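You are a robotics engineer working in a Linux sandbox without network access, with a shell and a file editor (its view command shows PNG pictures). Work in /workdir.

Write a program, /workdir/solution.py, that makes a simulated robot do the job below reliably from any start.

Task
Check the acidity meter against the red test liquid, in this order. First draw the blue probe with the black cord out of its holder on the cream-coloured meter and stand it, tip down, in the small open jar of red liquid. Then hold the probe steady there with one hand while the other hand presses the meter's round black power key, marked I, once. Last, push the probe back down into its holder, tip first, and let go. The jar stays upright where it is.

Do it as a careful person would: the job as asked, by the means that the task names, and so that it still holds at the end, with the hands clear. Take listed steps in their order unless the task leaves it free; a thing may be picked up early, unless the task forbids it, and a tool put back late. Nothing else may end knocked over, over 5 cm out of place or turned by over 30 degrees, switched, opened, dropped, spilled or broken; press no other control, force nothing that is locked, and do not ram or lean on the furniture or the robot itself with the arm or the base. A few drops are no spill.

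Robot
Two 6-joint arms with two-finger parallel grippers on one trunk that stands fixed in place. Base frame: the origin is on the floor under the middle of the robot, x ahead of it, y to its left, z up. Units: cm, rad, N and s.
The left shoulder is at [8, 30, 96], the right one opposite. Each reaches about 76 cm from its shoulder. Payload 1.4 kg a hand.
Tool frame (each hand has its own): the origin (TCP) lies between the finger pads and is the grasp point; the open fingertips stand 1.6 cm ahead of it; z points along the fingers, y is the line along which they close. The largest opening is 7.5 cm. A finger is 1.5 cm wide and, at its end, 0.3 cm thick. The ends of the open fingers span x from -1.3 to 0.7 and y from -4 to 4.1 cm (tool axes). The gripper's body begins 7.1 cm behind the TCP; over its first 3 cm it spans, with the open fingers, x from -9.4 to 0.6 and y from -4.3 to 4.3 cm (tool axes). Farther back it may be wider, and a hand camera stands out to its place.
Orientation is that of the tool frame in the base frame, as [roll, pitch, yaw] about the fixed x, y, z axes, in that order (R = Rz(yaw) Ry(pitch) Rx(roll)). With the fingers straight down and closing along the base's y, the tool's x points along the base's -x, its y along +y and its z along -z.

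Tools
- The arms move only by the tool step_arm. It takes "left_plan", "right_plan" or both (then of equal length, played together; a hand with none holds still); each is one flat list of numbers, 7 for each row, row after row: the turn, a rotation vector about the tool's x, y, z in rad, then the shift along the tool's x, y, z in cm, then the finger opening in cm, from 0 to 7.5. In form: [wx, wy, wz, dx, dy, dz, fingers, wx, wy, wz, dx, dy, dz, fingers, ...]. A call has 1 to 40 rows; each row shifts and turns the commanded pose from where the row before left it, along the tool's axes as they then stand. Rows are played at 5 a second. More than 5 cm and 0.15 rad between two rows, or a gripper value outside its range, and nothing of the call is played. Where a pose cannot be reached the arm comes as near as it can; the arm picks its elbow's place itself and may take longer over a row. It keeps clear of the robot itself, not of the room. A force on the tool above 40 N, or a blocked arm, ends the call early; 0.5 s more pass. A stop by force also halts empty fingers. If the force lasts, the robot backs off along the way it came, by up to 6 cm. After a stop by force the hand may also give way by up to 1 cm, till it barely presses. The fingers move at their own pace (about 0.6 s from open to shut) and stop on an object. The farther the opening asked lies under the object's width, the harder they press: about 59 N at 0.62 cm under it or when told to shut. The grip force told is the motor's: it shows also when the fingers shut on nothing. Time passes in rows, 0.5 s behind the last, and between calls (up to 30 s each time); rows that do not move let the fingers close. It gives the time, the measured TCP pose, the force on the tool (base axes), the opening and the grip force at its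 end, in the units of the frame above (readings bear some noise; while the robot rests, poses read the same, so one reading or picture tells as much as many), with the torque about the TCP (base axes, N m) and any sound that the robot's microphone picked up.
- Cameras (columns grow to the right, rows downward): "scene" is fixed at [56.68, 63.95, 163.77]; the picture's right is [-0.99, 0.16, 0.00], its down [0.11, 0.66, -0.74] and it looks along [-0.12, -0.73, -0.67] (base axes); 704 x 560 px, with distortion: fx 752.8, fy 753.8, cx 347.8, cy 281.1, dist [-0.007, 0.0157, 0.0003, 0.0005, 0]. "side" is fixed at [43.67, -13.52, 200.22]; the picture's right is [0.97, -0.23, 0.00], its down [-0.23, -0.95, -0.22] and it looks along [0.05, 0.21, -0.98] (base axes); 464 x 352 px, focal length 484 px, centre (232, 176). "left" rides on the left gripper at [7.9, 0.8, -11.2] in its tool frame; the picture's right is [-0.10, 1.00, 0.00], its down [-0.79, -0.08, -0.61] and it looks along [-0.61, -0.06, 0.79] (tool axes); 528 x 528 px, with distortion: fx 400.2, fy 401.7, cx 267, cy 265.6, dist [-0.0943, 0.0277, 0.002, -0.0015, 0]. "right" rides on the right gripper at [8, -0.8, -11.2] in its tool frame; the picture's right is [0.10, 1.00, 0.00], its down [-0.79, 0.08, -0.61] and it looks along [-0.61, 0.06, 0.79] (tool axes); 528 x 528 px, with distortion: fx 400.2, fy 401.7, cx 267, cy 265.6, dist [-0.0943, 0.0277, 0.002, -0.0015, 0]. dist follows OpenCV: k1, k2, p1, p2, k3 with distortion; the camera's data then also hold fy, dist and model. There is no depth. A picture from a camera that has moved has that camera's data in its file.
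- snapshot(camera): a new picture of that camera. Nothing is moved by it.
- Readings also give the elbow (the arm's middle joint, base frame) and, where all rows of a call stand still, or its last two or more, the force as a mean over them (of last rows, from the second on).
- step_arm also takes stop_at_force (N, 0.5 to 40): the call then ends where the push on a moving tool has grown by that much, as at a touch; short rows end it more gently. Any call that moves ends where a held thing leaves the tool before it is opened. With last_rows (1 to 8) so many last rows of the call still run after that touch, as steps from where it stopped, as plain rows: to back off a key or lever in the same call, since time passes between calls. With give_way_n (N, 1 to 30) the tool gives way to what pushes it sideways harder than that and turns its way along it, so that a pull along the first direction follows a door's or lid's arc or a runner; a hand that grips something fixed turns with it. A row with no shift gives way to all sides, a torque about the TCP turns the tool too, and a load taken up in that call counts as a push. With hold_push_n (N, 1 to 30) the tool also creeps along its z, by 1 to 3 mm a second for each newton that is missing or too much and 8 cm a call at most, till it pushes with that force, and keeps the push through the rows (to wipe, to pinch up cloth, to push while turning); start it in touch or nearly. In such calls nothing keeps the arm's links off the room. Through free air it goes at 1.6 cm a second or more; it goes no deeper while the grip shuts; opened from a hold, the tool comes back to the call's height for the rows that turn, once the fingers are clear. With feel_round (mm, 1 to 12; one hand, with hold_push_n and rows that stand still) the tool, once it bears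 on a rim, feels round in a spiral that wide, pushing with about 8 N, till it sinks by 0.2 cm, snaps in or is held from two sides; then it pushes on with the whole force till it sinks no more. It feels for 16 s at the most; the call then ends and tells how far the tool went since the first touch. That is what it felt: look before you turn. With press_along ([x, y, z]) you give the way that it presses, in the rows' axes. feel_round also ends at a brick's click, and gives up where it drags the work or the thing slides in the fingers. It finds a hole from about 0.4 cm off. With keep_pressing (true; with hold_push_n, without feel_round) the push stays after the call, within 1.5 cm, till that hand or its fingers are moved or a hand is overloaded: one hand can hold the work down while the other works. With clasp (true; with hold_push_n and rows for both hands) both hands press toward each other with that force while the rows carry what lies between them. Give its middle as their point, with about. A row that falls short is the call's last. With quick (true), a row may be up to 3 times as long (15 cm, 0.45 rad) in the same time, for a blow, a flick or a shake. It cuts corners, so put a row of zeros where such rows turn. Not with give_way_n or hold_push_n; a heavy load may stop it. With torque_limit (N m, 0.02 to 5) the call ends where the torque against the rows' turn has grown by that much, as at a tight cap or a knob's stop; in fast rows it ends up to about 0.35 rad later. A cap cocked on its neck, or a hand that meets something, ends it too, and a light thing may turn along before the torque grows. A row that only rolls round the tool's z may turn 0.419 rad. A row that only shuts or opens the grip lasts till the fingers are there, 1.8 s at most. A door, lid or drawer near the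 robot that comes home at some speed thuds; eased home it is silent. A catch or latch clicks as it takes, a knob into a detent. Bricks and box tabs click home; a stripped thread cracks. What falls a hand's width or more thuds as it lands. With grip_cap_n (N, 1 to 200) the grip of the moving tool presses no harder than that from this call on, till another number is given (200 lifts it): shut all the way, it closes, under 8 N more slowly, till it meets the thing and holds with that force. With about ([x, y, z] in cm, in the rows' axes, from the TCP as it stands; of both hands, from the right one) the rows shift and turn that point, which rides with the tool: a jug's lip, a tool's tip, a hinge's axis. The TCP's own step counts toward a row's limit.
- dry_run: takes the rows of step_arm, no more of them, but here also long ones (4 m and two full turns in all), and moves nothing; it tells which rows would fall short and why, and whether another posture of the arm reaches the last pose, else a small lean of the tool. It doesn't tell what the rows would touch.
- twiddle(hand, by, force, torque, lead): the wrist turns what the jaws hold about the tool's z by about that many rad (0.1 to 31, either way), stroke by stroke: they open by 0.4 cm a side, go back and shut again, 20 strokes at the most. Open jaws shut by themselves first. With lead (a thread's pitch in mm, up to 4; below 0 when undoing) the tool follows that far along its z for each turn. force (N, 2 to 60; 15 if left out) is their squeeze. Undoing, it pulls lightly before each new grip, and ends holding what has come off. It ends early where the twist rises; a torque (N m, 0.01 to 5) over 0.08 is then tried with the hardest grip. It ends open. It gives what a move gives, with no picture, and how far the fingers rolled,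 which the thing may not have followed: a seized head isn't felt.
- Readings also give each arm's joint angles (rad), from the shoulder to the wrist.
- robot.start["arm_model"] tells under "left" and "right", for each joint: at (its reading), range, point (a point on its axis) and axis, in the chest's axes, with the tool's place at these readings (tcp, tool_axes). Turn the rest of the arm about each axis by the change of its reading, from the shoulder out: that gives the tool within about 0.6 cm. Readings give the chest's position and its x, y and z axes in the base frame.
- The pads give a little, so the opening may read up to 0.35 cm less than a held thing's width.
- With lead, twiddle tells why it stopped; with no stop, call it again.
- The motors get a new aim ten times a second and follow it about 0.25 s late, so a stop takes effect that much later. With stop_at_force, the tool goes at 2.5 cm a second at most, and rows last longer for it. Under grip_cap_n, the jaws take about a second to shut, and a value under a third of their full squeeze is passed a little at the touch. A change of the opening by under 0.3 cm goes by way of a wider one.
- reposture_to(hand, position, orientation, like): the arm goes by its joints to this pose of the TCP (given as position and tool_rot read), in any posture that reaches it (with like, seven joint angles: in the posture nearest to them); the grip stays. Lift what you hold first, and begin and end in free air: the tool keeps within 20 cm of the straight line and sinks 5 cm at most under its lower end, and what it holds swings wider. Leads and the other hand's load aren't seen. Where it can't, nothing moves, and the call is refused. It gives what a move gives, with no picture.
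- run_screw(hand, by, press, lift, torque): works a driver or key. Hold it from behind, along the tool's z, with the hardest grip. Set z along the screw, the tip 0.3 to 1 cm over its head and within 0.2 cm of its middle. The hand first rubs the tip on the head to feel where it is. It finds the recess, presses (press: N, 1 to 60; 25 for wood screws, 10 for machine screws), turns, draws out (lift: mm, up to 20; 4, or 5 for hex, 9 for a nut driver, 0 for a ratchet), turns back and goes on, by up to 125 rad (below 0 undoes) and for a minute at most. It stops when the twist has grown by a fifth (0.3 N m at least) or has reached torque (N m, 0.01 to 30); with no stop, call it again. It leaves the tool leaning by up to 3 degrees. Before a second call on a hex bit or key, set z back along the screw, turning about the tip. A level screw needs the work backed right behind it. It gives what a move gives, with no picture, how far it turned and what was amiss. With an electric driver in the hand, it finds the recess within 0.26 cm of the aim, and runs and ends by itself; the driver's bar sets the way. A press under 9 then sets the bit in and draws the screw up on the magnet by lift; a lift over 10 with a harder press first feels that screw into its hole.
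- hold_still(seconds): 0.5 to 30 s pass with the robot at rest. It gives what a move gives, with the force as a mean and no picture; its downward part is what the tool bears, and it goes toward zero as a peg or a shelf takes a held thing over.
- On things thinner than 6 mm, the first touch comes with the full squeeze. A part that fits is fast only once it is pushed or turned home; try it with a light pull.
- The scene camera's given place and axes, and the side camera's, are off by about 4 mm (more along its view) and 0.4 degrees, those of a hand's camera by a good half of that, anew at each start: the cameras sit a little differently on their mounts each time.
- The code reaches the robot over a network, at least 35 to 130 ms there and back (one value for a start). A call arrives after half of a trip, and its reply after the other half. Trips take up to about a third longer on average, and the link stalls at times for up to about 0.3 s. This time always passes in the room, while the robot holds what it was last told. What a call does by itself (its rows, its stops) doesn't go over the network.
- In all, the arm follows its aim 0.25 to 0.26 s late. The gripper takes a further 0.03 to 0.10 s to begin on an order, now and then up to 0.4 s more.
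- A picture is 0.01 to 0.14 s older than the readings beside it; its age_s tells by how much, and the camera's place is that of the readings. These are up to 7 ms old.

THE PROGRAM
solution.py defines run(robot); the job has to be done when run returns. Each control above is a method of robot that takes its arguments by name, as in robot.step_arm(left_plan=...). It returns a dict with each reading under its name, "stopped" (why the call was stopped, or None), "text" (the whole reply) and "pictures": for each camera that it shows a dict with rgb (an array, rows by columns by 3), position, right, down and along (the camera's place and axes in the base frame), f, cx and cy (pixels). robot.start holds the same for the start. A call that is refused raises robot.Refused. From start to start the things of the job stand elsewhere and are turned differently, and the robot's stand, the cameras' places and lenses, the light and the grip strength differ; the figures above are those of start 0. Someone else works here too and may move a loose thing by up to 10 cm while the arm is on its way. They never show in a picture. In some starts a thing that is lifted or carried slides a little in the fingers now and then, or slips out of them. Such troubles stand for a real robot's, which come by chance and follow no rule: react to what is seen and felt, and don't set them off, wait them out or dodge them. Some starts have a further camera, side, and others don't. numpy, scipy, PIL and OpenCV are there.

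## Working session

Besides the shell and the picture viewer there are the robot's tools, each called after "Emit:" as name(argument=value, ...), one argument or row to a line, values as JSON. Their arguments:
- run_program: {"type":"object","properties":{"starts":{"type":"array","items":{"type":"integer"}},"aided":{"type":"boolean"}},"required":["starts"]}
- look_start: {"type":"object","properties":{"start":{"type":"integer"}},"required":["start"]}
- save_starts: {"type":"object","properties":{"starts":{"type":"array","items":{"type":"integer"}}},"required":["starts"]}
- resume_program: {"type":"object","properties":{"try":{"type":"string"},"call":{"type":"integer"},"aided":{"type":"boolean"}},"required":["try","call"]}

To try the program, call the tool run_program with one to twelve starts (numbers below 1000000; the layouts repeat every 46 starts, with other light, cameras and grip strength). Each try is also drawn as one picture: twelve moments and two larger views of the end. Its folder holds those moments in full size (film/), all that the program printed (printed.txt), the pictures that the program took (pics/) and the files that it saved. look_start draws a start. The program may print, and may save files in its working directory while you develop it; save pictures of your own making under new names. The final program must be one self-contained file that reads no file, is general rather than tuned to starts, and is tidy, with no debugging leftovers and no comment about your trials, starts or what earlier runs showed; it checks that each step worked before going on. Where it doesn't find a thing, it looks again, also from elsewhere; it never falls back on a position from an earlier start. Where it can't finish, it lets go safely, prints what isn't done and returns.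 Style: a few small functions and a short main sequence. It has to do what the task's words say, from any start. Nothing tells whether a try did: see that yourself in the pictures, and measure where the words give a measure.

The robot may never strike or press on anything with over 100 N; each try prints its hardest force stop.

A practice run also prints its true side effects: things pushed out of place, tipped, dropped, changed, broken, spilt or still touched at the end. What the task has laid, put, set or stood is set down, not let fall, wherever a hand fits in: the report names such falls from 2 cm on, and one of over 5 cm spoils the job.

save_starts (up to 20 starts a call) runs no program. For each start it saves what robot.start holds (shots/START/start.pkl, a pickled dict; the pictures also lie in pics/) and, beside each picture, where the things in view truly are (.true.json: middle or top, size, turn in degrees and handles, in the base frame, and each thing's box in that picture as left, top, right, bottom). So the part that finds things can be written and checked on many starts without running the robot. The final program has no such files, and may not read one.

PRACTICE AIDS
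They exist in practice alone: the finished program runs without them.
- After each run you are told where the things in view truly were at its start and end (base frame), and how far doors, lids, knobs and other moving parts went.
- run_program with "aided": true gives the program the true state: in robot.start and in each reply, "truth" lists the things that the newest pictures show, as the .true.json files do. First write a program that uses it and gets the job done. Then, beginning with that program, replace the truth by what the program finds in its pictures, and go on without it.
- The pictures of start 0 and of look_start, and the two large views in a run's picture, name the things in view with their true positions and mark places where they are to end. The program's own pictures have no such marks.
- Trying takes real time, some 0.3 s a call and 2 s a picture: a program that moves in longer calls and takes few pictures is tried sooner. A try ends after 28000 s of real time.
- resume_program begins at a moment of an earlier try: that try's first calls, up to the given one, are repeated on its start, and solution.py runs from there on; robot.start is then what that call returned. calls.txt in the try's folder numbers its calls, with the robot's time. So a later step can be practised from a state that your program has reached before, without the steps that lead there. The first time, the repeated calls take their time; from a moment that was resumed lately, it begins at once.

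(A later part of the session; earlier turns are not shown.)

Emit:
run_program(
  starts=[0,4],
  aided=true,
)

```text
start 0: the program ran to its end; ended at 247 s after 116 calls; force stops 0; side effects: none; picture: runs/010_start0/film.png
truly, at the start (base frame, cm): meter probe middle [68.5, -2.4, 98.5], turned -90.0 degrees; red buffer jar middle [52.9, 13.9, 93.7], turned -135.0 degrees; meter power key middle [64.5, -7.5, 93.4], slid to -0.0 (shut 0.0, open 0.2); probe holder top [68.5, -2.4, 90.9], turned -90.0 degrees; tube clamp lever middle [37.4, -58.5, 101.0], turned to -0.0 degrees (shut 0.0, open 70.0); yellow screw cap middle [47.0, 40.0, 97.1], turned -90.0 degrees; red screw cap middle [42.0, 19.0, 90.7], turned -90.0 degrees; tube connector middle [34.7, -57.9, 90.7], turned -52.0 degrees; yellow buffer jar middle [47.0, 40.0, 93.7], turned -90.0 degrees; white screw cap middle [45.0, 50.0, 97.1], turned -90.0 degrees; sample jar middle [45.0, 50.0, 93.7], turned -90.0 degrees; peristaltic pump middle [46.4, -62.0, 98.2], turned -73.0 degrees; feed tube middle [32.4, -72.0, 94.7]; green test lead middle [53.6, -46.7, 109.5]; thumb nut middle [59.5, 30.0, 93.3], turned -90.0 degrees; flow cell middle [40.1, -69.7, 114.3], turned -90.0 degrees
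truly, at the end (base frame, cm): meter probe middle [60.5, 0.8, 91.0], turned 72.0 degrees; red buffer jar middle [52.9, 13.9, 93.7], turned -135.0 degrees; meter power key middle [64.6, -7.0, 93.4], slid to -0.0 (shut 0.0, open 0.2); probe holder top [68.7, -1.9, 90.9], turned -90.0 degrees; tube clamp lever middle [37.4, -58.5, 101.0], turned to -0.0 degrees (shut 0.0, open 70.0); pump direction switch middle [41.3, -59.5, 103.9], turned to 0.0 degrees (shut -25.0, open 25.0); yellow screw cap middle [47.0, 40.0, 97.1], turned -90.0 degrees; white screw cap middle [45.0, 50.0, 97.1], turned -90.0 degrees; pump inlet tube middle [36.5, -57.2, 93.3]; green test lead middle [53.6, -46.7, 109.5]; yellow buffer jar middle [47.0, 40.0, 93.7], turned -90.0 degrees; tube connector middle [34.7, -57.9, 90.7], turned -52.0 degrees; sample jar middle [45.0, 50.0, 93.7], turned -90.0 degrees; pump track shoe middle [38.4, -64.5, 99.5], slid to -0.0 (shut 0.0, open 0.6); pump rotor middle [38.7, -64.4, 96.2], turned to 0.0 degrees (shut 0.0, open 360.0); flow cell middle [40.1, -69.7, 114.3], turned -90.0 degrees
truly, parts that move: meter power key slides from 0 (shut) to 2 (open) mm: -0 at the start, -0 to 1.3 on the way, -0 at the end; tube clamp lever turns from 0 (shut) to 70 (open) degrees: -0 at the start, -0 to -0 on the way, -0 at the end; current knob turns from 0 (shut) to 270 (open) degrees: 0 at the start, 0 to 0 on the way, 0 at the end; calibration key slides from 0 (shut) to 2 (open) mm: -0 at the start, -0 to -0 on the way, -0 at the end; dial turns from 0 (shut) to 355 (open) degrees: 0 at the start, 0 to 0 on the way, 0 at the end; supply power switch turns from -12 (shut) to 12 (open) degrees: -12 at the start, -12 to -12 on the way, -12 at the end; output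 key slides from 0 (shut) to 2 (open) mm: -0 at the start, -0 to -0 on the way, -0 at the end; pump direction switch turns from -25 (shut) to 25 (open) degrees: 0 at the start, 0 to 0 on the way, 0 at the end

start 4: the program ran to its end; ended at 92 s after 36 calls; force stops 0; side effects: probe is still touched; picture: runs/010_start4/film.png
truly, at the start (base frame, cm): meter probe middle [73.5, -7.4, 98.5], turned -90.0 degrees; red buffer jar middle [60.6, -1.9, 93.7], turned 102.0 degrees; meter power key middle [69.5, -12.5, 93.4], slid to -0.0 (shut 0.0, open 0.2); probe holder top [73.5, -7.4, 90.9], turned -90.0 degrees; yellow buffer jar middle [52.0, 35.0, 93.7], turned -90.0 degrees; red screw cap middle [47.0, 14.0, 90.7], turned -90.0 degrees; yellow screw cap middle [52.0, 35.0, 97.1], turned -90.0 degrees; sample jar middle [50.0, 45.0, 93.7], turned -90.0 degrees; thumb nut middle [64.5, 25.0, 93.3], turned -90.0 degrees; supply power switch middle [64.8, -28.8, 93.5], turned to -12.0 degrees (shut -12.0, open 12.0); current knob middle [64.1, -38.0, 93.6], turned to 0.0 degrees (shut 0.0, open 270.0); thumb nut middle [64.5, 17.0, 93.3], turned -90.0 degrees; tube clamp lever middle [42.4, -63.5, 101.0], turned to -0.0 degrees (shut 0.0, open 70.0); bench scale tare button middle [66.1, 42.6, 91.9], slid to -0.0 (shut 0.0, open 0.2); stained titanium electrode middle [66.6, 21.0, 92.2], turned -90.0 degrees; salt-crusted titanium electrode middle [67.7, 33.8, 90.0], turned -98.0 degrees
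truly, at the end (base frame, cm): meter probe middle [73.2, -7.4, 105.6], turned -90.0 degrees; red buffer jar middle [60.6, -1.9, 93.7], turned 102.0 degrees; meter power key middle [69.5, -12.5, 93.4], slid to -0.0 (shut 0.0, open 0.2); probe holder top [73.5, -7.4, 90.9], turned -90.0 degrees; acidity meter middle [73.5, -13.0, 94.0], turned -90.0 degrees; thumb nut middle [64.5, 17.0, 93.3], turned -90.0 degrees; calibration key middle [69.5, -17.5, 93.4], slid to -0.0 (shut 0.0, open 0.2); dial middle [85.0, 0.5, 94.8], turned to 0.0 degrees (shut 0.0, open 355.0); thumb nut middle [72.5, 17.0, 93.3], turned -90.0 degrees; parts tray middle [77.0, 7.5, 91.1], turned -86.0 degrees; stir bar middle [77.0, 8.5, 90.8], turned -30.0 degrees; red screw cap middle [47.0, 14.0, 90.7], turned -90.0 degrees; probe cord middle [90.2, -6.9, 96.1]; stained titanium electrode middle [66.6, 21.0, 92.2], turned -90.0 degrees; cell window frame middle [68.5, 21.0, 92.4], turned -90.0 degrees; kitchen timer middle [85.0, 0.5, 91.7], turned -90.0 degrees
truly, parts that move: meter power key slides from 0 (shut) to 2 (open) mm: -0 at the start, -0 to -0 on the way, -0 at the end; supply power switch turns from -12 (shut) to 12 (open) degrees: -12 at the start, -12 to -12 on the way, -12 at the end; current knob turns from 0 (shut) to 270 (open) degrees: 0 at the start, 0 to 0 on the way, 0 at the end; tube clamp lever turns from 0 (shut) to 70 (open) degrees: -0 at the start, -0 to -0 on the way, -0 at the end; bench scale tare button slides from 0 (shut) to 2 (open) mm: -0 at the start, -0 to -0 on the way, -0 at the end; calibration key slides from 0 (shut) to 2 (open) mm: -0 at the start, -0 to -0 on the way, -0 at the end; dial turns from 0 (shut) to 355 (open) degrees: 0 at the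 start, 0 to 0 on the way, 0 at the end; output key slides from 0 (shut) to 2 (open) mm: -0 at the start, -0 to -0 on the way, -0 at the end
EXC Trouble('the probe has not come out of its holder')
```

```bash
cd /workdir; cut -c1-175 runs/010_start0/log.txt | grep -v choose
```

```text
  0     0  survey
  1     3      play l 12 [ 24.16  40.11 115.18] [18. 57.  0.] err [0.16 0.11 0.18] lag [ 0.2 -0.6 -0.1 -0.1  0.3  0.3] gap 7.5
  2     6      play r 10 [ 24.04 -40.04 115.22] [-18.  57.  -1.] err [ 0.04 -0.04  0.22] lag [ 0.1 -0.3 -0.3 -0.1 -0.3  0.2] gap 7.5
  6     6    jar [-15.55  16.31] [0.75 0.92] TRUE [-15.6  16.3   3.7] tilt 0
  6     6    watch left
  7    15        play l 27 [-12.47   3.26  13.11] [-49.  41.  -1.] err [-0.13 -0.06  0.3 ] lag [-0.1  0.9 -0.5 -0.5  0.4  0.1] gap 7.5
  8    15    fingers [0.75]
  8    15    calib left [0.9] before [-0.    0.15  0.86] [-0.2  0.3 -0.1  1.  -0.5 -1. ] [ 0.45 -0.38  0.12]
  8    15    watch left
  9    20        play l 14 [-13.95  -2.85  11.51] [-13.  38.   1.] err [-0.02  0.04  0.04] lag [-0.3  1.  -0.2 -0.2 -0.6 -0.4] gap 7.5
 10    20    calib left [0.94] before [0.02 0.13 0.1 ] [-0.1  0.7 -0.5  1.1  0.  -0.7] [ 0.38 -0.36  0.17]
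 11    27      play l 32 [-44.45  42.72  25.13] [17. 58. -1.] err [-0.12 -0.01  0.11] lag [-0.  -0.4  0.6  0.2  0.1 -0.1] gap 7.5
 11    27    watch right
 12    34        play r 26 [-14.67  -7.93  13.31] [-0. 45. -1.] err [ 0.07 -0.08  0.09] lag [ 0.2  0.3  0.1 -0.9  0.  -0.1] gap 7.5
 13    34    fingers [0.89]
 13    34    calib right [0.99] before [0.27 1.37 1.03] [-2.1 -0.   0.1  1.8 -2.5  3.3] [ 0.21 -0.03  0.12]
 13    34    watch right
 14    39        play r 15 [-18.17 -15.39  15.31] [37. 49.  4.] err [-0.11 -0.05 -0.4 ] lag [-0.1 -0.8  0.2  0.1 -0.2 -0.2] gap 7.5
 15    39    calib right [0.95] before [0.08 0.04 0.34] [-1.3 -0.1  0.2  2.2 -1.6  3.7] [ 0.54 -0.3   0.14]
 16    44      play r 20 [-45.02 -35.99  24.8 ] [-14.  59.   8.] err [-0.27  0.23  0.  ] lag [-0.3 -0.  -0.1  0.4 -0.3 -0. ] gap 7.5
 16    44  watch right
 17    51      play r 22 [-16.07 -12.68  16.31] [33. 54.  1.] err [ 0.02 -0.06  0.11] lag [ 0.3  0.6 -0.3 -0.5 -0.1 -0. ] gap 7.5
 17    51  take left
 18    54      gap l 4.47
 19    63      play l 36 [-6.11  1.67 14.1 ] [-15.   8.   0.] err [-0.06  0.07  0.01] lag [-0.2  0.7  0.6 -1.2 -0.2 -0.3] gap 4.47
 21    63    calib right [0.95] before [-0.08  0.26  0.01] [-1.4  0.1 -0.1  2.2 -1.5  3.8] [ 0.37 -0.32  0.13]
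 23    63    jar [-15.52  16.3 ] [0.   0.33 0.72 0.97] TRUE [-15.6  16.3   3.7] tilt 0
 23    63    probe [ 0.14 -0.03  8.33] tip [ 0.15 -0.11  0.83] tilt 0.6 [0.19 0.23 0.27 0.  ] TRUE [0.  0.  8.5] tilt 0
 24    68      play l 12 [-3.26  0.76 13.69] [-15.   8.  -1.] err [-0.22 -0.1   0.14] lag [ 0.3  1.  -0.6 -0.1  0.2 -0.2] gap 4.47
 25    69      play l 1 [-2.97  0.98 13.52] [-15.   7.  -1.] err [ 0.07  0.12 -0.04] lag [ 0.1  1.  -0.7 -0.3 -0.   0.2] gap 4.47
 26    73      play l 15 [-0.11 -0.03 13.08] [-15.   7.  -1.] err [ 0.05 -0.12 -0.1 ] lag [ 0.3  0.6 -0.1  0.1  0.4  0.2] gap 4.47
 27    74      play l 1 [-0.03  0.16 12.73] [-15.   8.  -0.] err [ 0.13  0.07 -0.45] lag [ 0.  -0.9  0.3 -0.2 -0.2  0.1] gap 4.47
 28    75      play l 1 [-0.15  0.04 12.83] [-15.   8.  -0.] err [ 0.01 -0.05 -0.35] lag [-0.1 -1.2 -0.2  0.1 -0.1 -0.1] gap 4.47
 29    76      play l 1 [-0.16 -0.01 13.13] [-15.   7.  -1.] err [ 0.   -0.11 -0.05] lag [-0.1 -1.3  0.4 -0.1 -0.1 -0.1] gap 4.47
 30    79      gap l 1.44
 30    79  draw left
 31    85      play l 25 [-0.67  0.28 21.01] [-15.   7.  -0.] err [-0.08  0.04 -0.42] lag [-0.1  0.6 -0.9  0.  -0.1  0.1] gap 1.44
 32    86      play l 1 [-0.59  0.11 21.38] [-15.   6.  -0.] err [ 0.01 -0.13 -0.05] lag [-0.1  0.3 -0.3 -0.8  0.1 -0.2] gap 1.44
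 32    86    see_held left
 34    86      calib right [0.98] before [-0.02  0.04  0.  ] [-1.5  0.1 -0.   2.2 -1.5  3.9] [ 0.36 -0.25  0.15]
 36    86      jar [-15.47  16.29] [0.   0.39 0.69 0.61] TRUE [-15.6  16.3   3.7] tilt 0
 36    86      probe [ 0.02  0.04 16.51] tip [ 0.2  -0.03  9.01] tilt 1.5 [0.23 0.29 0.46 0.  ] TRUE [-0.3 -0.2 16.8] tilt 1
 36    86  stand_in_jar left
 37    94      play r 22 [-45.05 -36.11  24.81] [-14.  59.   8.] err [-0.22  0.24 -0.05] lag [-0.2  0.1 -0.1  0.3 -0.1  0. ] gap 7.5
 39   105      play l 42 [-15.87  16.12  21.25] [-20.   9.  -0.] err [-0.11 -0.17 -0.64] lag [ 0.3 -0.8  0.6 -0.3 -0.   0.1] gap 1.44
 40   106      play l 1 [-15.88  16.41  21.78] [-20.   8.  -0.] err [-0.12  0.12 -0.11] lag [ 0.2 -0.6 -0.6 -0.8 -0.2  0.1] gap 1.44
 40   106    watch right
 41   112        play r 26 [-26.75   4.81  17.38] [45. 42. -1.] err [0.2  0.15 0.48] lag [ 0.1  0.5  0.3 -0.3 -0.1 -0. ] gap 7.5
 41   112    see_held left
 45   112      jar [-15.49  16.34] [0.   0.47 0.69 0.94] TRUE [-15.6  16.3   3.7] tilt 0
 45   112      probe [-15.41  16.39  17.47] tip [-15.59  16.35   9.97] tilt 1.4 [0.27 0.5  0.08 0.  ] TRUE [-16.1  15.9  17.2] tilt 1
 46   115      play l 1 [-16.06  16.38  21.43] [-19.   7.   1.] err [-0.18  0.06  0.07] lag [-0.1 -0.5  0.5 -1.5  0.   0.2] gap 1.44
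 47   116      play l 1 [-15.97  16.36  21.05] [-20.   7.   1.] err [-0.09  0.04 -0.32] lag [ 0.1  0.6  0.  -1.  -0.   0. ] gap 1.44
 48   117      play l 1 [-16.05  16.32  20.82] [-20.   8.   1.] err [-0.17 -0.   -0.54] lag [-0.2  0.6 -0.5 -0.8 -0.5 -0.3] gap 1.44
 49   118      play l 1 [-15.87  16.37  20.94] [-20.   8.   1.] err [ 0.01  0.05 -0.43] lag [-0.2  0.3 -0.4 -1.4 -0.4 -0.4] gap 1.44
 50   122      play l 13 [-15.91  16.2   16.65] [-20.   8.   0.] err [-0.02 -0.12 -0.22] lag [-0.1  0.4  0.8 -2.1  0.1 -0.1] gap 1.44
 51   127      play l 21 [-15.86  16.44  12.56] [-19.   6.   1.] err [0.03 0.12 0.59] lag [ 0.1  1.1  0.8 -0.8 -0.   0.1] gap 1.44
 51   127    see_held left
 52   127      calib left [0.54] before [ 0.37  0.38 -0.09] [ 0.  -0.   0.4  1.1  0.7 -1.7] [ 0.74 -0.36  0.17]
 55   127      jar [-15.49  16.31] [0.   0.64 0.61 0.39] TRUE [-15.6  16.3   3.7] tilt 0
 55   127      probe [-15.54  16.08   8.2 ] tip [-15.76  15.9    0.71] tilt 2.2 [0.15 0.38 0.17 0.  ] TRUE [-15.8  16.    7.9] tilt 1
 55   127  press_key right
 55   127    watch right
 56   131        play r 9 [-15.25  -9.11  12.29] [ 3. 42. -1.] err [-0.19  0.05 -0.07] lag [-0.3  0.9 -0.2 -0.2  0.2  0.2] gap 7.5
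 57   131    calib right [0.99] before [ 0.11 -0.47 -0.02] [-0.8  1.3 -1.2  1.9 -1.5  4.4] [-0.04 -0.85  0.27]
 58   136      gap r 0.0
 59   138      play r 8 [-6.81 -5.38  9.8 ] [13. 34. -5.] err [ 0.05 -0.17  0.13] lag [ 0.1  0.7 -0.4 -0.5  0.1 -0.1] gap 0.0
 60   138    calib right [0.77] before [ 0.04 -0.05 -0.06] [-0.4  0.9 -0.6  2.  -1.1  4.7] [ 0.28 -1.04  0.37]
 61   141      play r 7 [-5.69 -5.2   7.11] [13. 34. -5.] err [0.08 0.02 0.23] lag [-0.1  0.7  0.6 -0.4 -0.1 -0.2] gap 0.0
 62   142      play r 1 [-5.99 -5.35  6.39] [12. 35. -6.] err [-0.23 -0.14 -0.49] lag [-0.1  0.6  0.1  0.1  0.2 -0.2] gap 0.0
 63   143      play r 1 [-5.65 -5.24  6.87] [12. 34. -5.] err [ 0.11 -0.02 -0.01] lag [-0.   0.5 -0.4 -0.1  0.2 -0.2] gap 0.0
 64   144      play r 1 [-5.8  -5.19  6.91] [12. 35. -5.] err [-0.04  0.03  0.02] lag [-0.1 -0.6 -0.1 -0.   0.1 -0.2] gap 0.0
 65   146      play r 1 [-5.39 -5.18  6.48] [13. 34. -5.] err [0.01 0.04 0.53] lag [-0.2  1.2 -0.1  0.3 -0.2 -0.2] gap 0.0
 65   146    press 1 [0.22 0.06 1.49] [-0.3, 0.5, 1.4] []
 66   147    TEXT heard: click
 66   147      play r 1 [-5.27 -5.26  4.84] [12. 35. -5.] err [-0.06 -0.04 -0.65] lag [-0.1  0.6 -0.3 -0.1  0.  -0.3] gap 0.0
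 66   147    press 0.5 [-0.32 -0.04 -0.09] [-3.6, -1.7, -0.1] ['heard: click']
 67   148      play r 1 [-5.04 -5.17  4.99] [12. 34. -5.] err [-0.01  0.05 -0.03] lag [-0.1  0.6  0.3 -0.2  0.2 -0.3] gap 0.0
 67   148    press 0 [-0.02  0.06 -0.03] [1.0, 0.6, 1.8] []
 68   148    calib right [0.54] before [-0.08 -0.03  0.02] [-0.5  1.  -1.   2.3 -1.1  4.6] [ 0.29 -0.9   0.32]
 70   148    jar [-15.53  16.28] [0.   0.58 0.5 ] TRUE [-15.6  16.3   3.7] tilt 0
 71   150      play r 1 [-4.89 -5.13  5.  ] [12. 34. -5.] err [-0.01  0.09  0.35] lag [-0.3  0.7  0.9 -0.9 -0.4 -0.3] gap 0.0
 71   150    press -0.4 [ 0.12  0.1  -0.07] [-0.4, 0.4, 1.6] []
 72   151      play r 1 [-4.72 -5.1   4.89] [13. 34. -5.] err [0.02 0.12 0.61] lag [-0.4  1.2  1.  -0.8 -0.4 -0.2] gap 0.0
 72   151    press -0.8 [ 0.25  0.14 -0.23] [-4.0, -0.9, 2.0] []
 73   152      play r 1 [-4.53 -5.07  4.86] [13. 33. -5.] err [0.05 0.15 0.95] lag [-0.4  2.1  0.8 -0.4 -0.1 -0.2] gap 0.0
 73   152    press -1.2 [ 0.42  0.18 -0.33] [-4.2, -1.0, 4.1] []
 74   153      play r 1 [-4.11 -4.87  4.95] [13. 33. -5.] err [0.33 0.35 1.41] lag [-0.5  2.1  1.  -0.8  0.5 -0.4] gap 0.0
 74   153    press -1.6 [ 0.86  0.39 -0.4 ] [-8.8, -3.2, 3.6] []
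 75   154      play r 1 [-3.79 -4.75  4.99] [13. 32. -5.] err [0.5  0.47 1.83] lag [-0.7  2.6  1.7  0.3  0.6 -0.5] gap 0.0
 75   154    press -2 [ 1.21  0.52 -0.46] [-3.4, 0.3, 7.1] []
 76   156      play r 1 [-3.79 -4.77  4.94] [13. 32. -5.] err [0.36 0.45 2.15] lag [-0.7  3.   2.1  0.9  0.6 -0.5] gap 0.0
 76   156    press -2.4 [ 1.19  0.5  -0.51] [-6.1, 0.0, 8.0] []
 77   156    calib right [0.52] before [ 0.18  0.14 -0.22] [ 0.2  0.2  0.8  1.4 -1.3  4.6] [ 0.77 -1.79  0.6 ]
 79   156    jar [-15.58  16.36] [0.   0.67 0.47] TRUE [-15.6  16.3   3.7] tilt 0
 80   160      play r 12 [-6.82 -5.32  8.89] [12. 35. -6.] err [ 0.05 -0.11 -0.78] lag [ 0.2 -1.3 -0.5  1.   0.4  0.2] gap 0.0
 80   160    watch right
 81   162        gap r 7.47
 82   165        play r 8 [-14.57  -8.58  12.81] [ 3. 46. -1.] err [-0.04 -0.03 -0.06] lag [ 0.2 -1.2  0.3  0.4  0.3  0.3] gap 7.47
 83   165    calib right [0.98] before [-0.05  0.27  0.14] [ 0.2  0.   0.5  1.9 -1.2  4.3] [ 0.87 -1.75  0.3 ]
 85   165    jar [-15.6   16.51] [0.   0.67 0.36] TRUE [-15.6  16.3   3.7] tilt 0
 85   165  lift_from_jar left
 86   171      play l 25 [-15.8   16.39  21.15] [-20.   7.  -0.] err [-0.03  0.04 -0.56] lag [-0.  -0.8 -0.5 -0.3 -0.2  0. ] gap 1.44
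 86   171  put_back left
 87   178      play r 27 [-44.45 -37.23  25.03] [-14.  58.   7.] err [-0.36  0.18  0.19] lag [ 0.  -0.1 -0.1  0.7  0.2 -0.2] gap 7.47
 89   189      play l 39 [-0.46  0.15 21.09] [-14.   6.   2.] err [-0.09  0.02 -0.23] lag [-0.1  0.4 -0.2 -0.6 -0.  -0.2] gap 1.44
 89   189    watch right
 90   195        play r 22 [-17.17 -13.12  15.98] [31. 51.  1.] err [ 0.08  0.12 -0.1 ] lag [-0.   0.5  0.3 -0.  -0.4 -0.4] gap 7.47
 90   195    see_held left
 92   195      calib right [0.99] before [-0.02  0.29 -0.13] [ 0.5  1.  -1.1  2.4 -0.8  4.4] [ 0.56 -2.1   0.27]
 94   195      jar [-15.59  16.32] [0.   0.   0.75 0.64] TRUE [-15.6  16.3   3.7] tilt 0
 94   195      probe [-0.01  0.29 16.2 ] tip [0.33 0.42 8.71] tilt 2.8 [0.27 0.33 0.38 0.  ] TRUE [-0.2  0.2 16.4] tilt 3
 95   198      play l 5 [-0.59  0.14 21.58] [-16.   7.   0.] err [-0.16  0.04  0.07] lag [ 0.2 -0.2 -0.6 -0.1  0.3 -0.4] gap 1.44
 96   200      play l 1 [-0.48  0.09 21.67] [-16.   7.   0.] err [-0.05 -0.01  0.16] lag [ 0.3  0.5 -0.2 -0.9  0.5 -0.5] gap 1.44
 97   201      play l 1 [-0.47  0.11 21.72] [-16.   6.  -0.] err [-0.04  0.01  0.21] lag [ 0.3 -0.5  0.7 -1.1  0.6 -0.2] gap 1.44
 98   202      play l 1 [-0.46  0.05 21.64] [-16.   7.  -0.] err [-0.03 -0.05  0.13] lag [ 0.3 -0.6  1.3 -1.7  0.2  0.3] gap 1.44
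 99   203      play l 1 [-0.36  0.23 20.72] [-16.   7.   0.] err [ 0.07  0.14 -0.79] lag [ 0.2 -0.6  0.2 -0.8 -0.1  0.3] gap 1.44
 99   203    see_held left
101   203      calib right [0.98] before [ 0.02  0.17 -0.04] [ 0.6  1.  -1.2  2.4 -0.8  4.4] [ 0.57 -2.19  0.26]
103   203      jar [-15.53  16.29] [0.   0.03 0.69 0.67] TRUE [-15.6  16.3   3.7] tilt 0
103   203      probe [-0.18  0.05 15.76] tip [-0.18  0.12  8.26] tilt 0.6 [0.25 0.38 0.35 0.  ] TRUE [-0.4 -0.2 15.9] tilt 1
104   206      play l 4 [-0.38  0.21 22.63] [-15.   5.  -1.] err [-0.16 -0.08  1.06] lag [ 0.  -0.9  0.4 -1.4 -0.1 -0.3] gap 1.44
104   206    insert [ 0.04 -0.15 10.16]
105   210      play l 15 [-0.18  0.34 20.45] [-15.   6.  -1.] err [0.03 0.06 0.18] lag [ 0.1 -0.5 -0.2 -0.3  0.2 -0.2] gap 1.44
105   210    insert [ 0.13 -0.02  7.99]
106   214      play l 11 [-0.18  0.09 20.33] [-15.   4.  -1.] err [ 0.01 -0.18  1.56] lag [ 0.  -0.1  0.9  1.2 -0.1  0.1] gap 1.44
106   214    insert [ 0.49 -0.45  7.89]
107   218      play l 20 [ 0.07 -0.22 17.28] [-16.   1.  -3.] err [ 0.15 -0.43  3.85] lag [ 0.3  1.9  1.6  3.7 -0.2  0.3] gap 1.44
108   221      play l 7 [ 0.1  -0.18 17.15] [-15.   0.  -3.] err [ 0.18 -0.39  4.12] lag [ 0.4  3.2  1.7  6.3 -0.4  0.5] gap 1.44
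108   221    see_held left
110   221      calib right [0.99] before [ 0.07  0.39 -0.05] [ 0.5  1.2 -1.6  2.7 -0.7  4.9] [ 0.48 -2.07  0.21]
112   221      jar [-15.64  16.13] [0.   0.28 0.67 0.86] TRUE [-15.6  16.3   3.7] tilt 0
112   221      probe [ 0.67 -0.91 12.62] tip [ 1.28 -1.32  5.16] tilt 5.6 [0.23 0.38 0.27 0.  ] TRUE [ 0.4 -0.9 12.8] tilt 6
112   221    let_go left
113   224        gap l 4.53
114   231        play l 31 [-7.88  2.49 11.91] [-15.   9.   1.] err [-0.    0.11 -0.61] lag [-0.3 -0.9  0.1 -0.1 -0.6 -0.5] gap 4.53
115   241      play l 38 [-44.35  42.2   25.2 ] [16. 58. -3.] err [-0.23 -0.14  0.37] lag [ 0.1 -0.2 -0.   0.2  0.2 -0. ] gap 4.53
116   246      play r 21 [-44.31 -37.67  25.21] [-14.  59.   8.] err [-0.03  0.19 -0.01] lag [-0.4 -0.1  0.   0.6 -0.1 -0.3] gap 7.47
```

View /workdir/runs/010_start0/film.png

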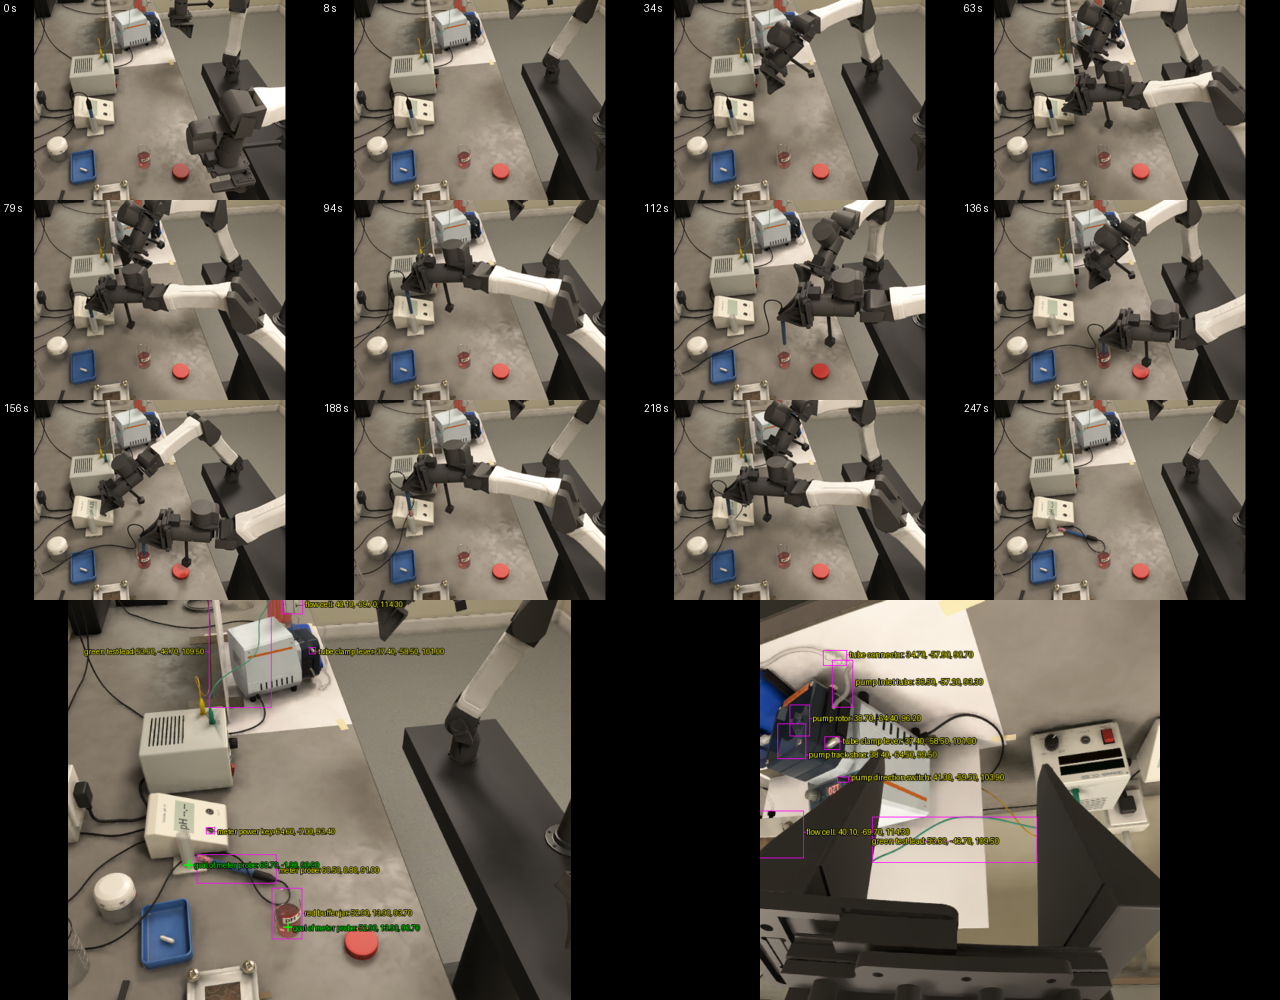

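```bash
cd /workdir; wc -l src/*.py; cat make.py
```

```text
   71 src/a_head.py
  165 src/b_vision.py
  146 src/c_arm.py
  393 src/d_job.py
   65 src/z_debug.py
  840 total
import sys
parts=['a_head','b_vision','c_arm','d_job']+(['z_debug'] if 'dbg' in sys.argv else [])
open('solution.py','w').write(''.join(open(f'src/{p}.py').read() for p in parts).rstrip()+'\n')
```

```bash
cd /workdir; cat src/a_head.py src/b_vision.py
```

```text
"""Check the acidity meter: probe into the red liquid, power key, probe back into its holder.

Lengths are in cm and poses are 4x4 matrices in the base frame. The meter's frame has its origin
on the bench under the holder, x towards the meter's back and z up. The probe's frame has its
origin at the tip and z towards the cord.
"""
import cv2
import numpy as np
from scipy.optimize import least_squares
from scipy.spatial.distance import cdist
from scipy.spatial.transform import Rotation

X, Y, Z = np.eye(3)
BENCH = 90.0
RANDOM = np.random.default_rng(0)


class Trouble(Exception):
    """A step did not work."""


# ---------------------------------------------------------------- geometry

def unit(v):
    return v / np.maximum(np.linalg.norm(v, axis=-1, keepdims=True), 1e-9)


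def frame(place=(0, 0, 0), axes=np.eye(3)):
    place = np.asarray(place, float)
    pose = np.zeros(np.broadcast_shapes(place.shape[:-1], axes.shape[:-2]) + (4, 4))
    pose[..., :3, :3], pose[..., :3, 3], pose[..., 3, 3] = axes, place, 1
    return pose


def turn(vector):
    return frame(axes=Rotation.from_rotvec(vector).as_matrix())


def about(axis, angle):
    """Rotation about a coordinate axis, for any array of angles."""
    k, angle = np.cross(np.eye(3), axis), np.asarray(angle)[..., None, None]
    return frame(axes=np.eye(3) + np.sin(angle) * k + (1 - np.cos(angle)) * (k @ k))


def nudge(x, pivot=(0, 0, 0)):
    """Shift x[:3] and rotation vector x[3:6] about a pivot."""
    return frame(x[..., :3] + pivot) @ turn(x[..., 3:6]) @ frame(np.negative(pivot))


def apply(pose, points):
    points = np.asarray(points, float)
    moved = points @ np.swapaxes(pose[..., :3, :3], -1, -2)
    return moved + (pose[..., :3, 3] if points.ndim == 1 else pose[..., None, :3, 3])


def ring(radius, count=24):
    angle = np.arange(count) * 2 * np.pi / count
    return radius * (np.outer(np.cos(angle), X) + np.outer(np.sin(angle), Y))


def search(cost, spread, count=600, rounds=7):
    """The offset within +-spread of least cost, found by sampling ever closer to the best ones."""
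    tries = RANDOM.uniform(-1, 1, (count, len(spread)))
    tries[0] = 0
    for k in range(rounds):
        costs = np.concatenate([cost(part * spread) for part in np.array_split(tries, len(tries) // 500 + 1)])
        best = tries[np.argsort(costs)[:15]]
        fresh = np.repeat(best, 20, axis=0) + RANDOM.normal(size=(300, len(spread))) * 0.25 * 0.6 ** k
        tries = np.vstack([best, np.clip(fresh, -1, 1)])
    return best[0] * spread


# ---------------------------------------------------------------- shapes of the things

FACE = frame((-4.03, -5.1, 3.45)) @ about(Y, -0.376)  # on the power key, z out of the sloped face
CASE = np.array([(x, y, z) for y in (-2.14, -13.09)
                 for x, z in ((-6.91, 0.7), (-6.91, 2.15), (4.96, 6.84), (6.79, 6.84), (6.79, 0.7))])
DISPLAY = apply(FACE, [(x, y, 0.03) for x in (2.96, 6.53) for y in (1.48, -6.48)])
KEYS = [apply(FACE, ring(0.8, 14) + y * Y) for y in (0, -5)]
LIQUID = np.vstack([ring(1.9) + z * Z for z in (0.3, 3.8)])
DISC = np.vstack([ring(2.6) + z * Z for z in (0.0, 1.4)])
FINGER = np.array([[(-3.2, 3.82, -1.7), (-1.25, 3.71, 0.6), (-0.2, 3.79, 1.7)],
                   [(0.75, 3.88, 1.7), (0.75, 4.31, -0.9), (0.75, 4.64, -2.0)]])  # edges of an open finger
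SHAFT, COLLAR, GRIP = 0.565, 11.0, 12.3  # radius, and heights of the black cap's edge and middle
HOLDER_FLOOR, HOLDER_RIM, JAR_FLOOR, JAR_RIM = 0.95, 8.1, 0.4, 7.5


def border(line, eye, inside, sign=1):
    """Points along a line of a body's silhouette, with outward normals (inward if sign is -1)."""
    edges = []
    for a, b in zip(line, line[1:]):
        normal, count = unit(np.cross(b - a, a - eye)), int(np.linalg.norm(b - a) / 0.7) + 1
        normal *= sign * np.sign(normal @ (a - inside))
        edges += [(a + (b - a) * (k + 0.5) / count, normal) for k in range(count)]
    return edges


def outline(corners, eye, sign=1):
    middle = corners.mean(0)
    along = unit(middle - eye)
    across = unit(np.cross(Z, along))
    flat = (corners - eye) @ np.c_[across, np.cross(along, across)] / ((corners - eye) @ along)[:, None]
    hull = cv2.convexHull(flat.astype('f4') * 1000, returnPoints=False).ravel()
    return border(corners[np.r_[hull, hull[0]]], eye, middle, sign)


def finger_edges(eye):
    return sum((border(line, eye, finger.mean((0, 1)), -1)
                for finger in (FINGER, FINGER * (1, -1, 1)) for line in finger), [])


def meter_edges(eye):
    return outline(CASE, eye) + sum((outline(part, eye, -1) for part in [DISPLAY] + KEYS), [])


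def probe_edges(eye):
    side = unit(np.cross(Z, eye))
    front, down = np.cross(side, Z), unit(np.cross(side, eye - SHAFT * Z))
    edges = [(h * Z + s * SHAFT * side, s * side) for h in np.linspace(0.9, 10.6, 20) for s in (-1, 1)]
    for angle in np.linspace(-0.7, 0.7, 4):
        normal = np.cos(angle) * down + np.sin(angle) * side
        edges.append((SHAFT * (Z + normal), normal))
        edges.append((COLLAR * Z + 0.65 * (np.cos(angle) * front + 0.6 * np.sin(angle) * side), Z))
    return edges


# A shape is its edges as seen from a place, the tone that it stands out by, and its edges' breadth.
METER, PROBE, FINGERS = (meter_edges, 'light', 0.35), (probe_edges, 'blue', 0.4), (finger_edges, 'light', 0.15)
JAR, LID = (lambda eye: outline(LIQUID, eye), 'red', 0.55), (lambda eye: outline(DISC, eye), 'red', 0.55)


# ---------------------------------------------------------------- seeing

class View:
    """A picture and its camera, whose pose may misplace things by about `doubt` cm."""

    def __init__(self, picture, doubt):
        r, g, b = cv2.split(cv2.GaussianBlur(picture['rgb'].astype('f4'), (0, 0), 0.7))
        self.tones = dict(light=(r + g + b) / 3, blue=np.clip(2 * b - 2.5 * r, 0, None),
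                          red=150 * np.log((r + 25) * (np.minimum(b, g) + 25) / (g + 25) ** 2).clip(0, None))
        axes = np.column_stack([picture[k] for k in ('right', 'down', 'along')])
        self.pose = frame(picture['position'], Rotation.from_matrix(axes).as_matrix())
        self.focal = np.array([picture['f'], picture.get('fy', picture['f'])], 'f4')
        self.centre = np.array([picture['cx'], picture['cy']], 'f4')
        self.dist = [float(k) for k in picture.get('dist', [0] * 5)[:4]]
        self.doubt = doubt

    def project(self, pose, points):
        x, y, z = np.moveaxis(apply(np.linalg.inv(self.pose) @ pose, points), -1, 0)
        x, y = (np.clip(v / np.maximum(z, 0.01), -1.5, 1.5) for v in (x, y))
        k1, k2, p1, p2 = self.dist
        r = x * x + y * y
        gain = 1 + r * (k1 + k2 * r) + 2 * (p1 * y + p2 * x)
        return self.centre + self.focal * np.stack([x * gain + p2 * r, y * gain + p1 * r], -1)

    def step(self, tone, inner, outer):
        """How much the tone falls from the inner to the outer pixels; zero outside the picture."""
        a, b = (cv2.remap(self.tones[tone], pixels.astype('f4'), None, cv2.INTER_LINEAR, borderValue=np.nan)
                for pixels in (inner, outer))
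        return np.nan_to_num(a - b)

    def edges(self, shape, pose):
        eye = apply(np.linalg.inv(pose), self.pose[:3, 3])
        points, normals = map(np.array, zip(*shape[0](eye)))
        return points, normals, self.focal[0] / np.linalg.norm(points - eye, axis=1).mean()

    def trace(self, shape, pose, reach):
        """The model's edge points that show within `reach` cm, with their pixels and normals there."""
        points, normals, scale = self.edges(shape, pose)
        pixels = self.project(pose, points)
        across = unit(self.project(pose, points + 0.1 * normals) - pixels)[:, None]
        width = max(2.5, reach * scale)
        offsets = np.arange(-width, width + 0.1, 0.25)
        line = pixels[:, None] + offsets[:, None] * across
        fall = self.step(shape[1], line - 0.7 * across, line + 0.7 * across)
        best = (fall * np.exp(-(offsets / width / 2) ** 2)).argmax(1)
        peak = fall[np.arange(len(best)), best]
        weight = np.maximum(fall - 0.6 * peak[:, None], 0) * (abs(offsets - offsets[best, None]) < 1.6)
        found = pixels + (weight @ offsets / (weight.sum(1) + 1e-9))[:, None] * across[:, 0]
        seen = (peak > 4) & (abs(offsets[best]) < width - 0.3)
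        return points[seen], found[seen], across[seen, 0], len(points), scale


def contrast(views, shape, pose, pivot=(0, 0, 0)):
    """Scores offsets from a pose by how well the shape's edges part the tones of the pictures."""
    models = [view.edges(shape, pose)[:2] for view in views]

    def score(x):
        poses = pose @ nudge(x, pivot)
        return np.mean([np.tanh(view.step(shape[1], view.project(poses, p - shape[2] * n),
                                          view.project(poses, p + shape[2] * n)) / 15).mean(1)
                        for view, (p, n) in zip(views, models)], axis=0)
    return score


def locate(views, shape, pose, spread, pivot=(0, 0, 0), count=3000):
    """Fit a shape within +-spread of a pose; gives the fit and each view's share of agreeing edges."""
    spread, score = np.array(spread) + 1e-6, contrast(views, shape, pose, pivot)
    x = np.r_[search(lambda x: -score(x), spread, count) / spread, np.zeros(2 * len(views))]
    slack = 2 * (len(views) > 1)

    def placed(x):
        return pose @ nudge(x[:6] * spread, pivot)

    def misses(x):
        return [((view.project(placed(x), points) + shift * slack * view.doubt * scale - found) * across).sum(1)
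                for view, shift, (points, found, across, _, scale) in zip(views, x[6:].reshape(-1, 2), traces)]
    for reach in (0.6, 0.4, 0.3, 0.3):
        traces = [view.trace(shape, placed(x), reach) for view in views]
        for _ in range(2):
            weights = 1 / np.hypot(1, np.concatenate(misses(x)) / 0.8)
            x = least_squares(lambda x: np.r_[weights * np.concatenate(misses(x)), 1.5 * x], x).x
    return placed(x), np.array([(abs(m) < 1.2).sum() / trace[3] for m, trace in zip(misses(x), traces)])


def register(view, meter, shift, angle):
    """Correct a view's camera pose so that it shows the meter where it is; tells whether that worked."""
    eye = apply(np.linalg.inv(meter), view.pose[:3, 3])
    seen, (share,) = locate([view], METER, meter, [shift] * 3 + [angle] * 3, eye, int(6000 * shift))
    if share > 0.5:
        view.pose, view.doubt = meter @ np.linalg.inv(seen) @ view.pose, 0.05
    return share > 0.5


def find_jar(views, near, reach):
    """The jar of red liquid within reach of a place, or None. Flat red lids are set aside."""
    for _ in range(4):
        jar, shares = locate(views, JAR, near, [reach, reach, 0, 0, 0, 0], count=int(12 * reach ** 2))
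        lid, _ = locate(views, LID, jar, [3, 3, 0, 0, 0, 0], count=300)
        as_jar, as_lid = (contrast(views, *fit)(np.zeros((1, 6)))[0] for fit in ((JAR, jar), (LID, lid)))
        if as_jar > as_lid:
            return jar if shares.max() > 0.4 else None
        for view in views:
            cv2.fillConvexPoly(view.tones['red'], cv2.convexHull(view.project(lid, 1.2 * DISC).astype('i4')), 0)
    return None
```

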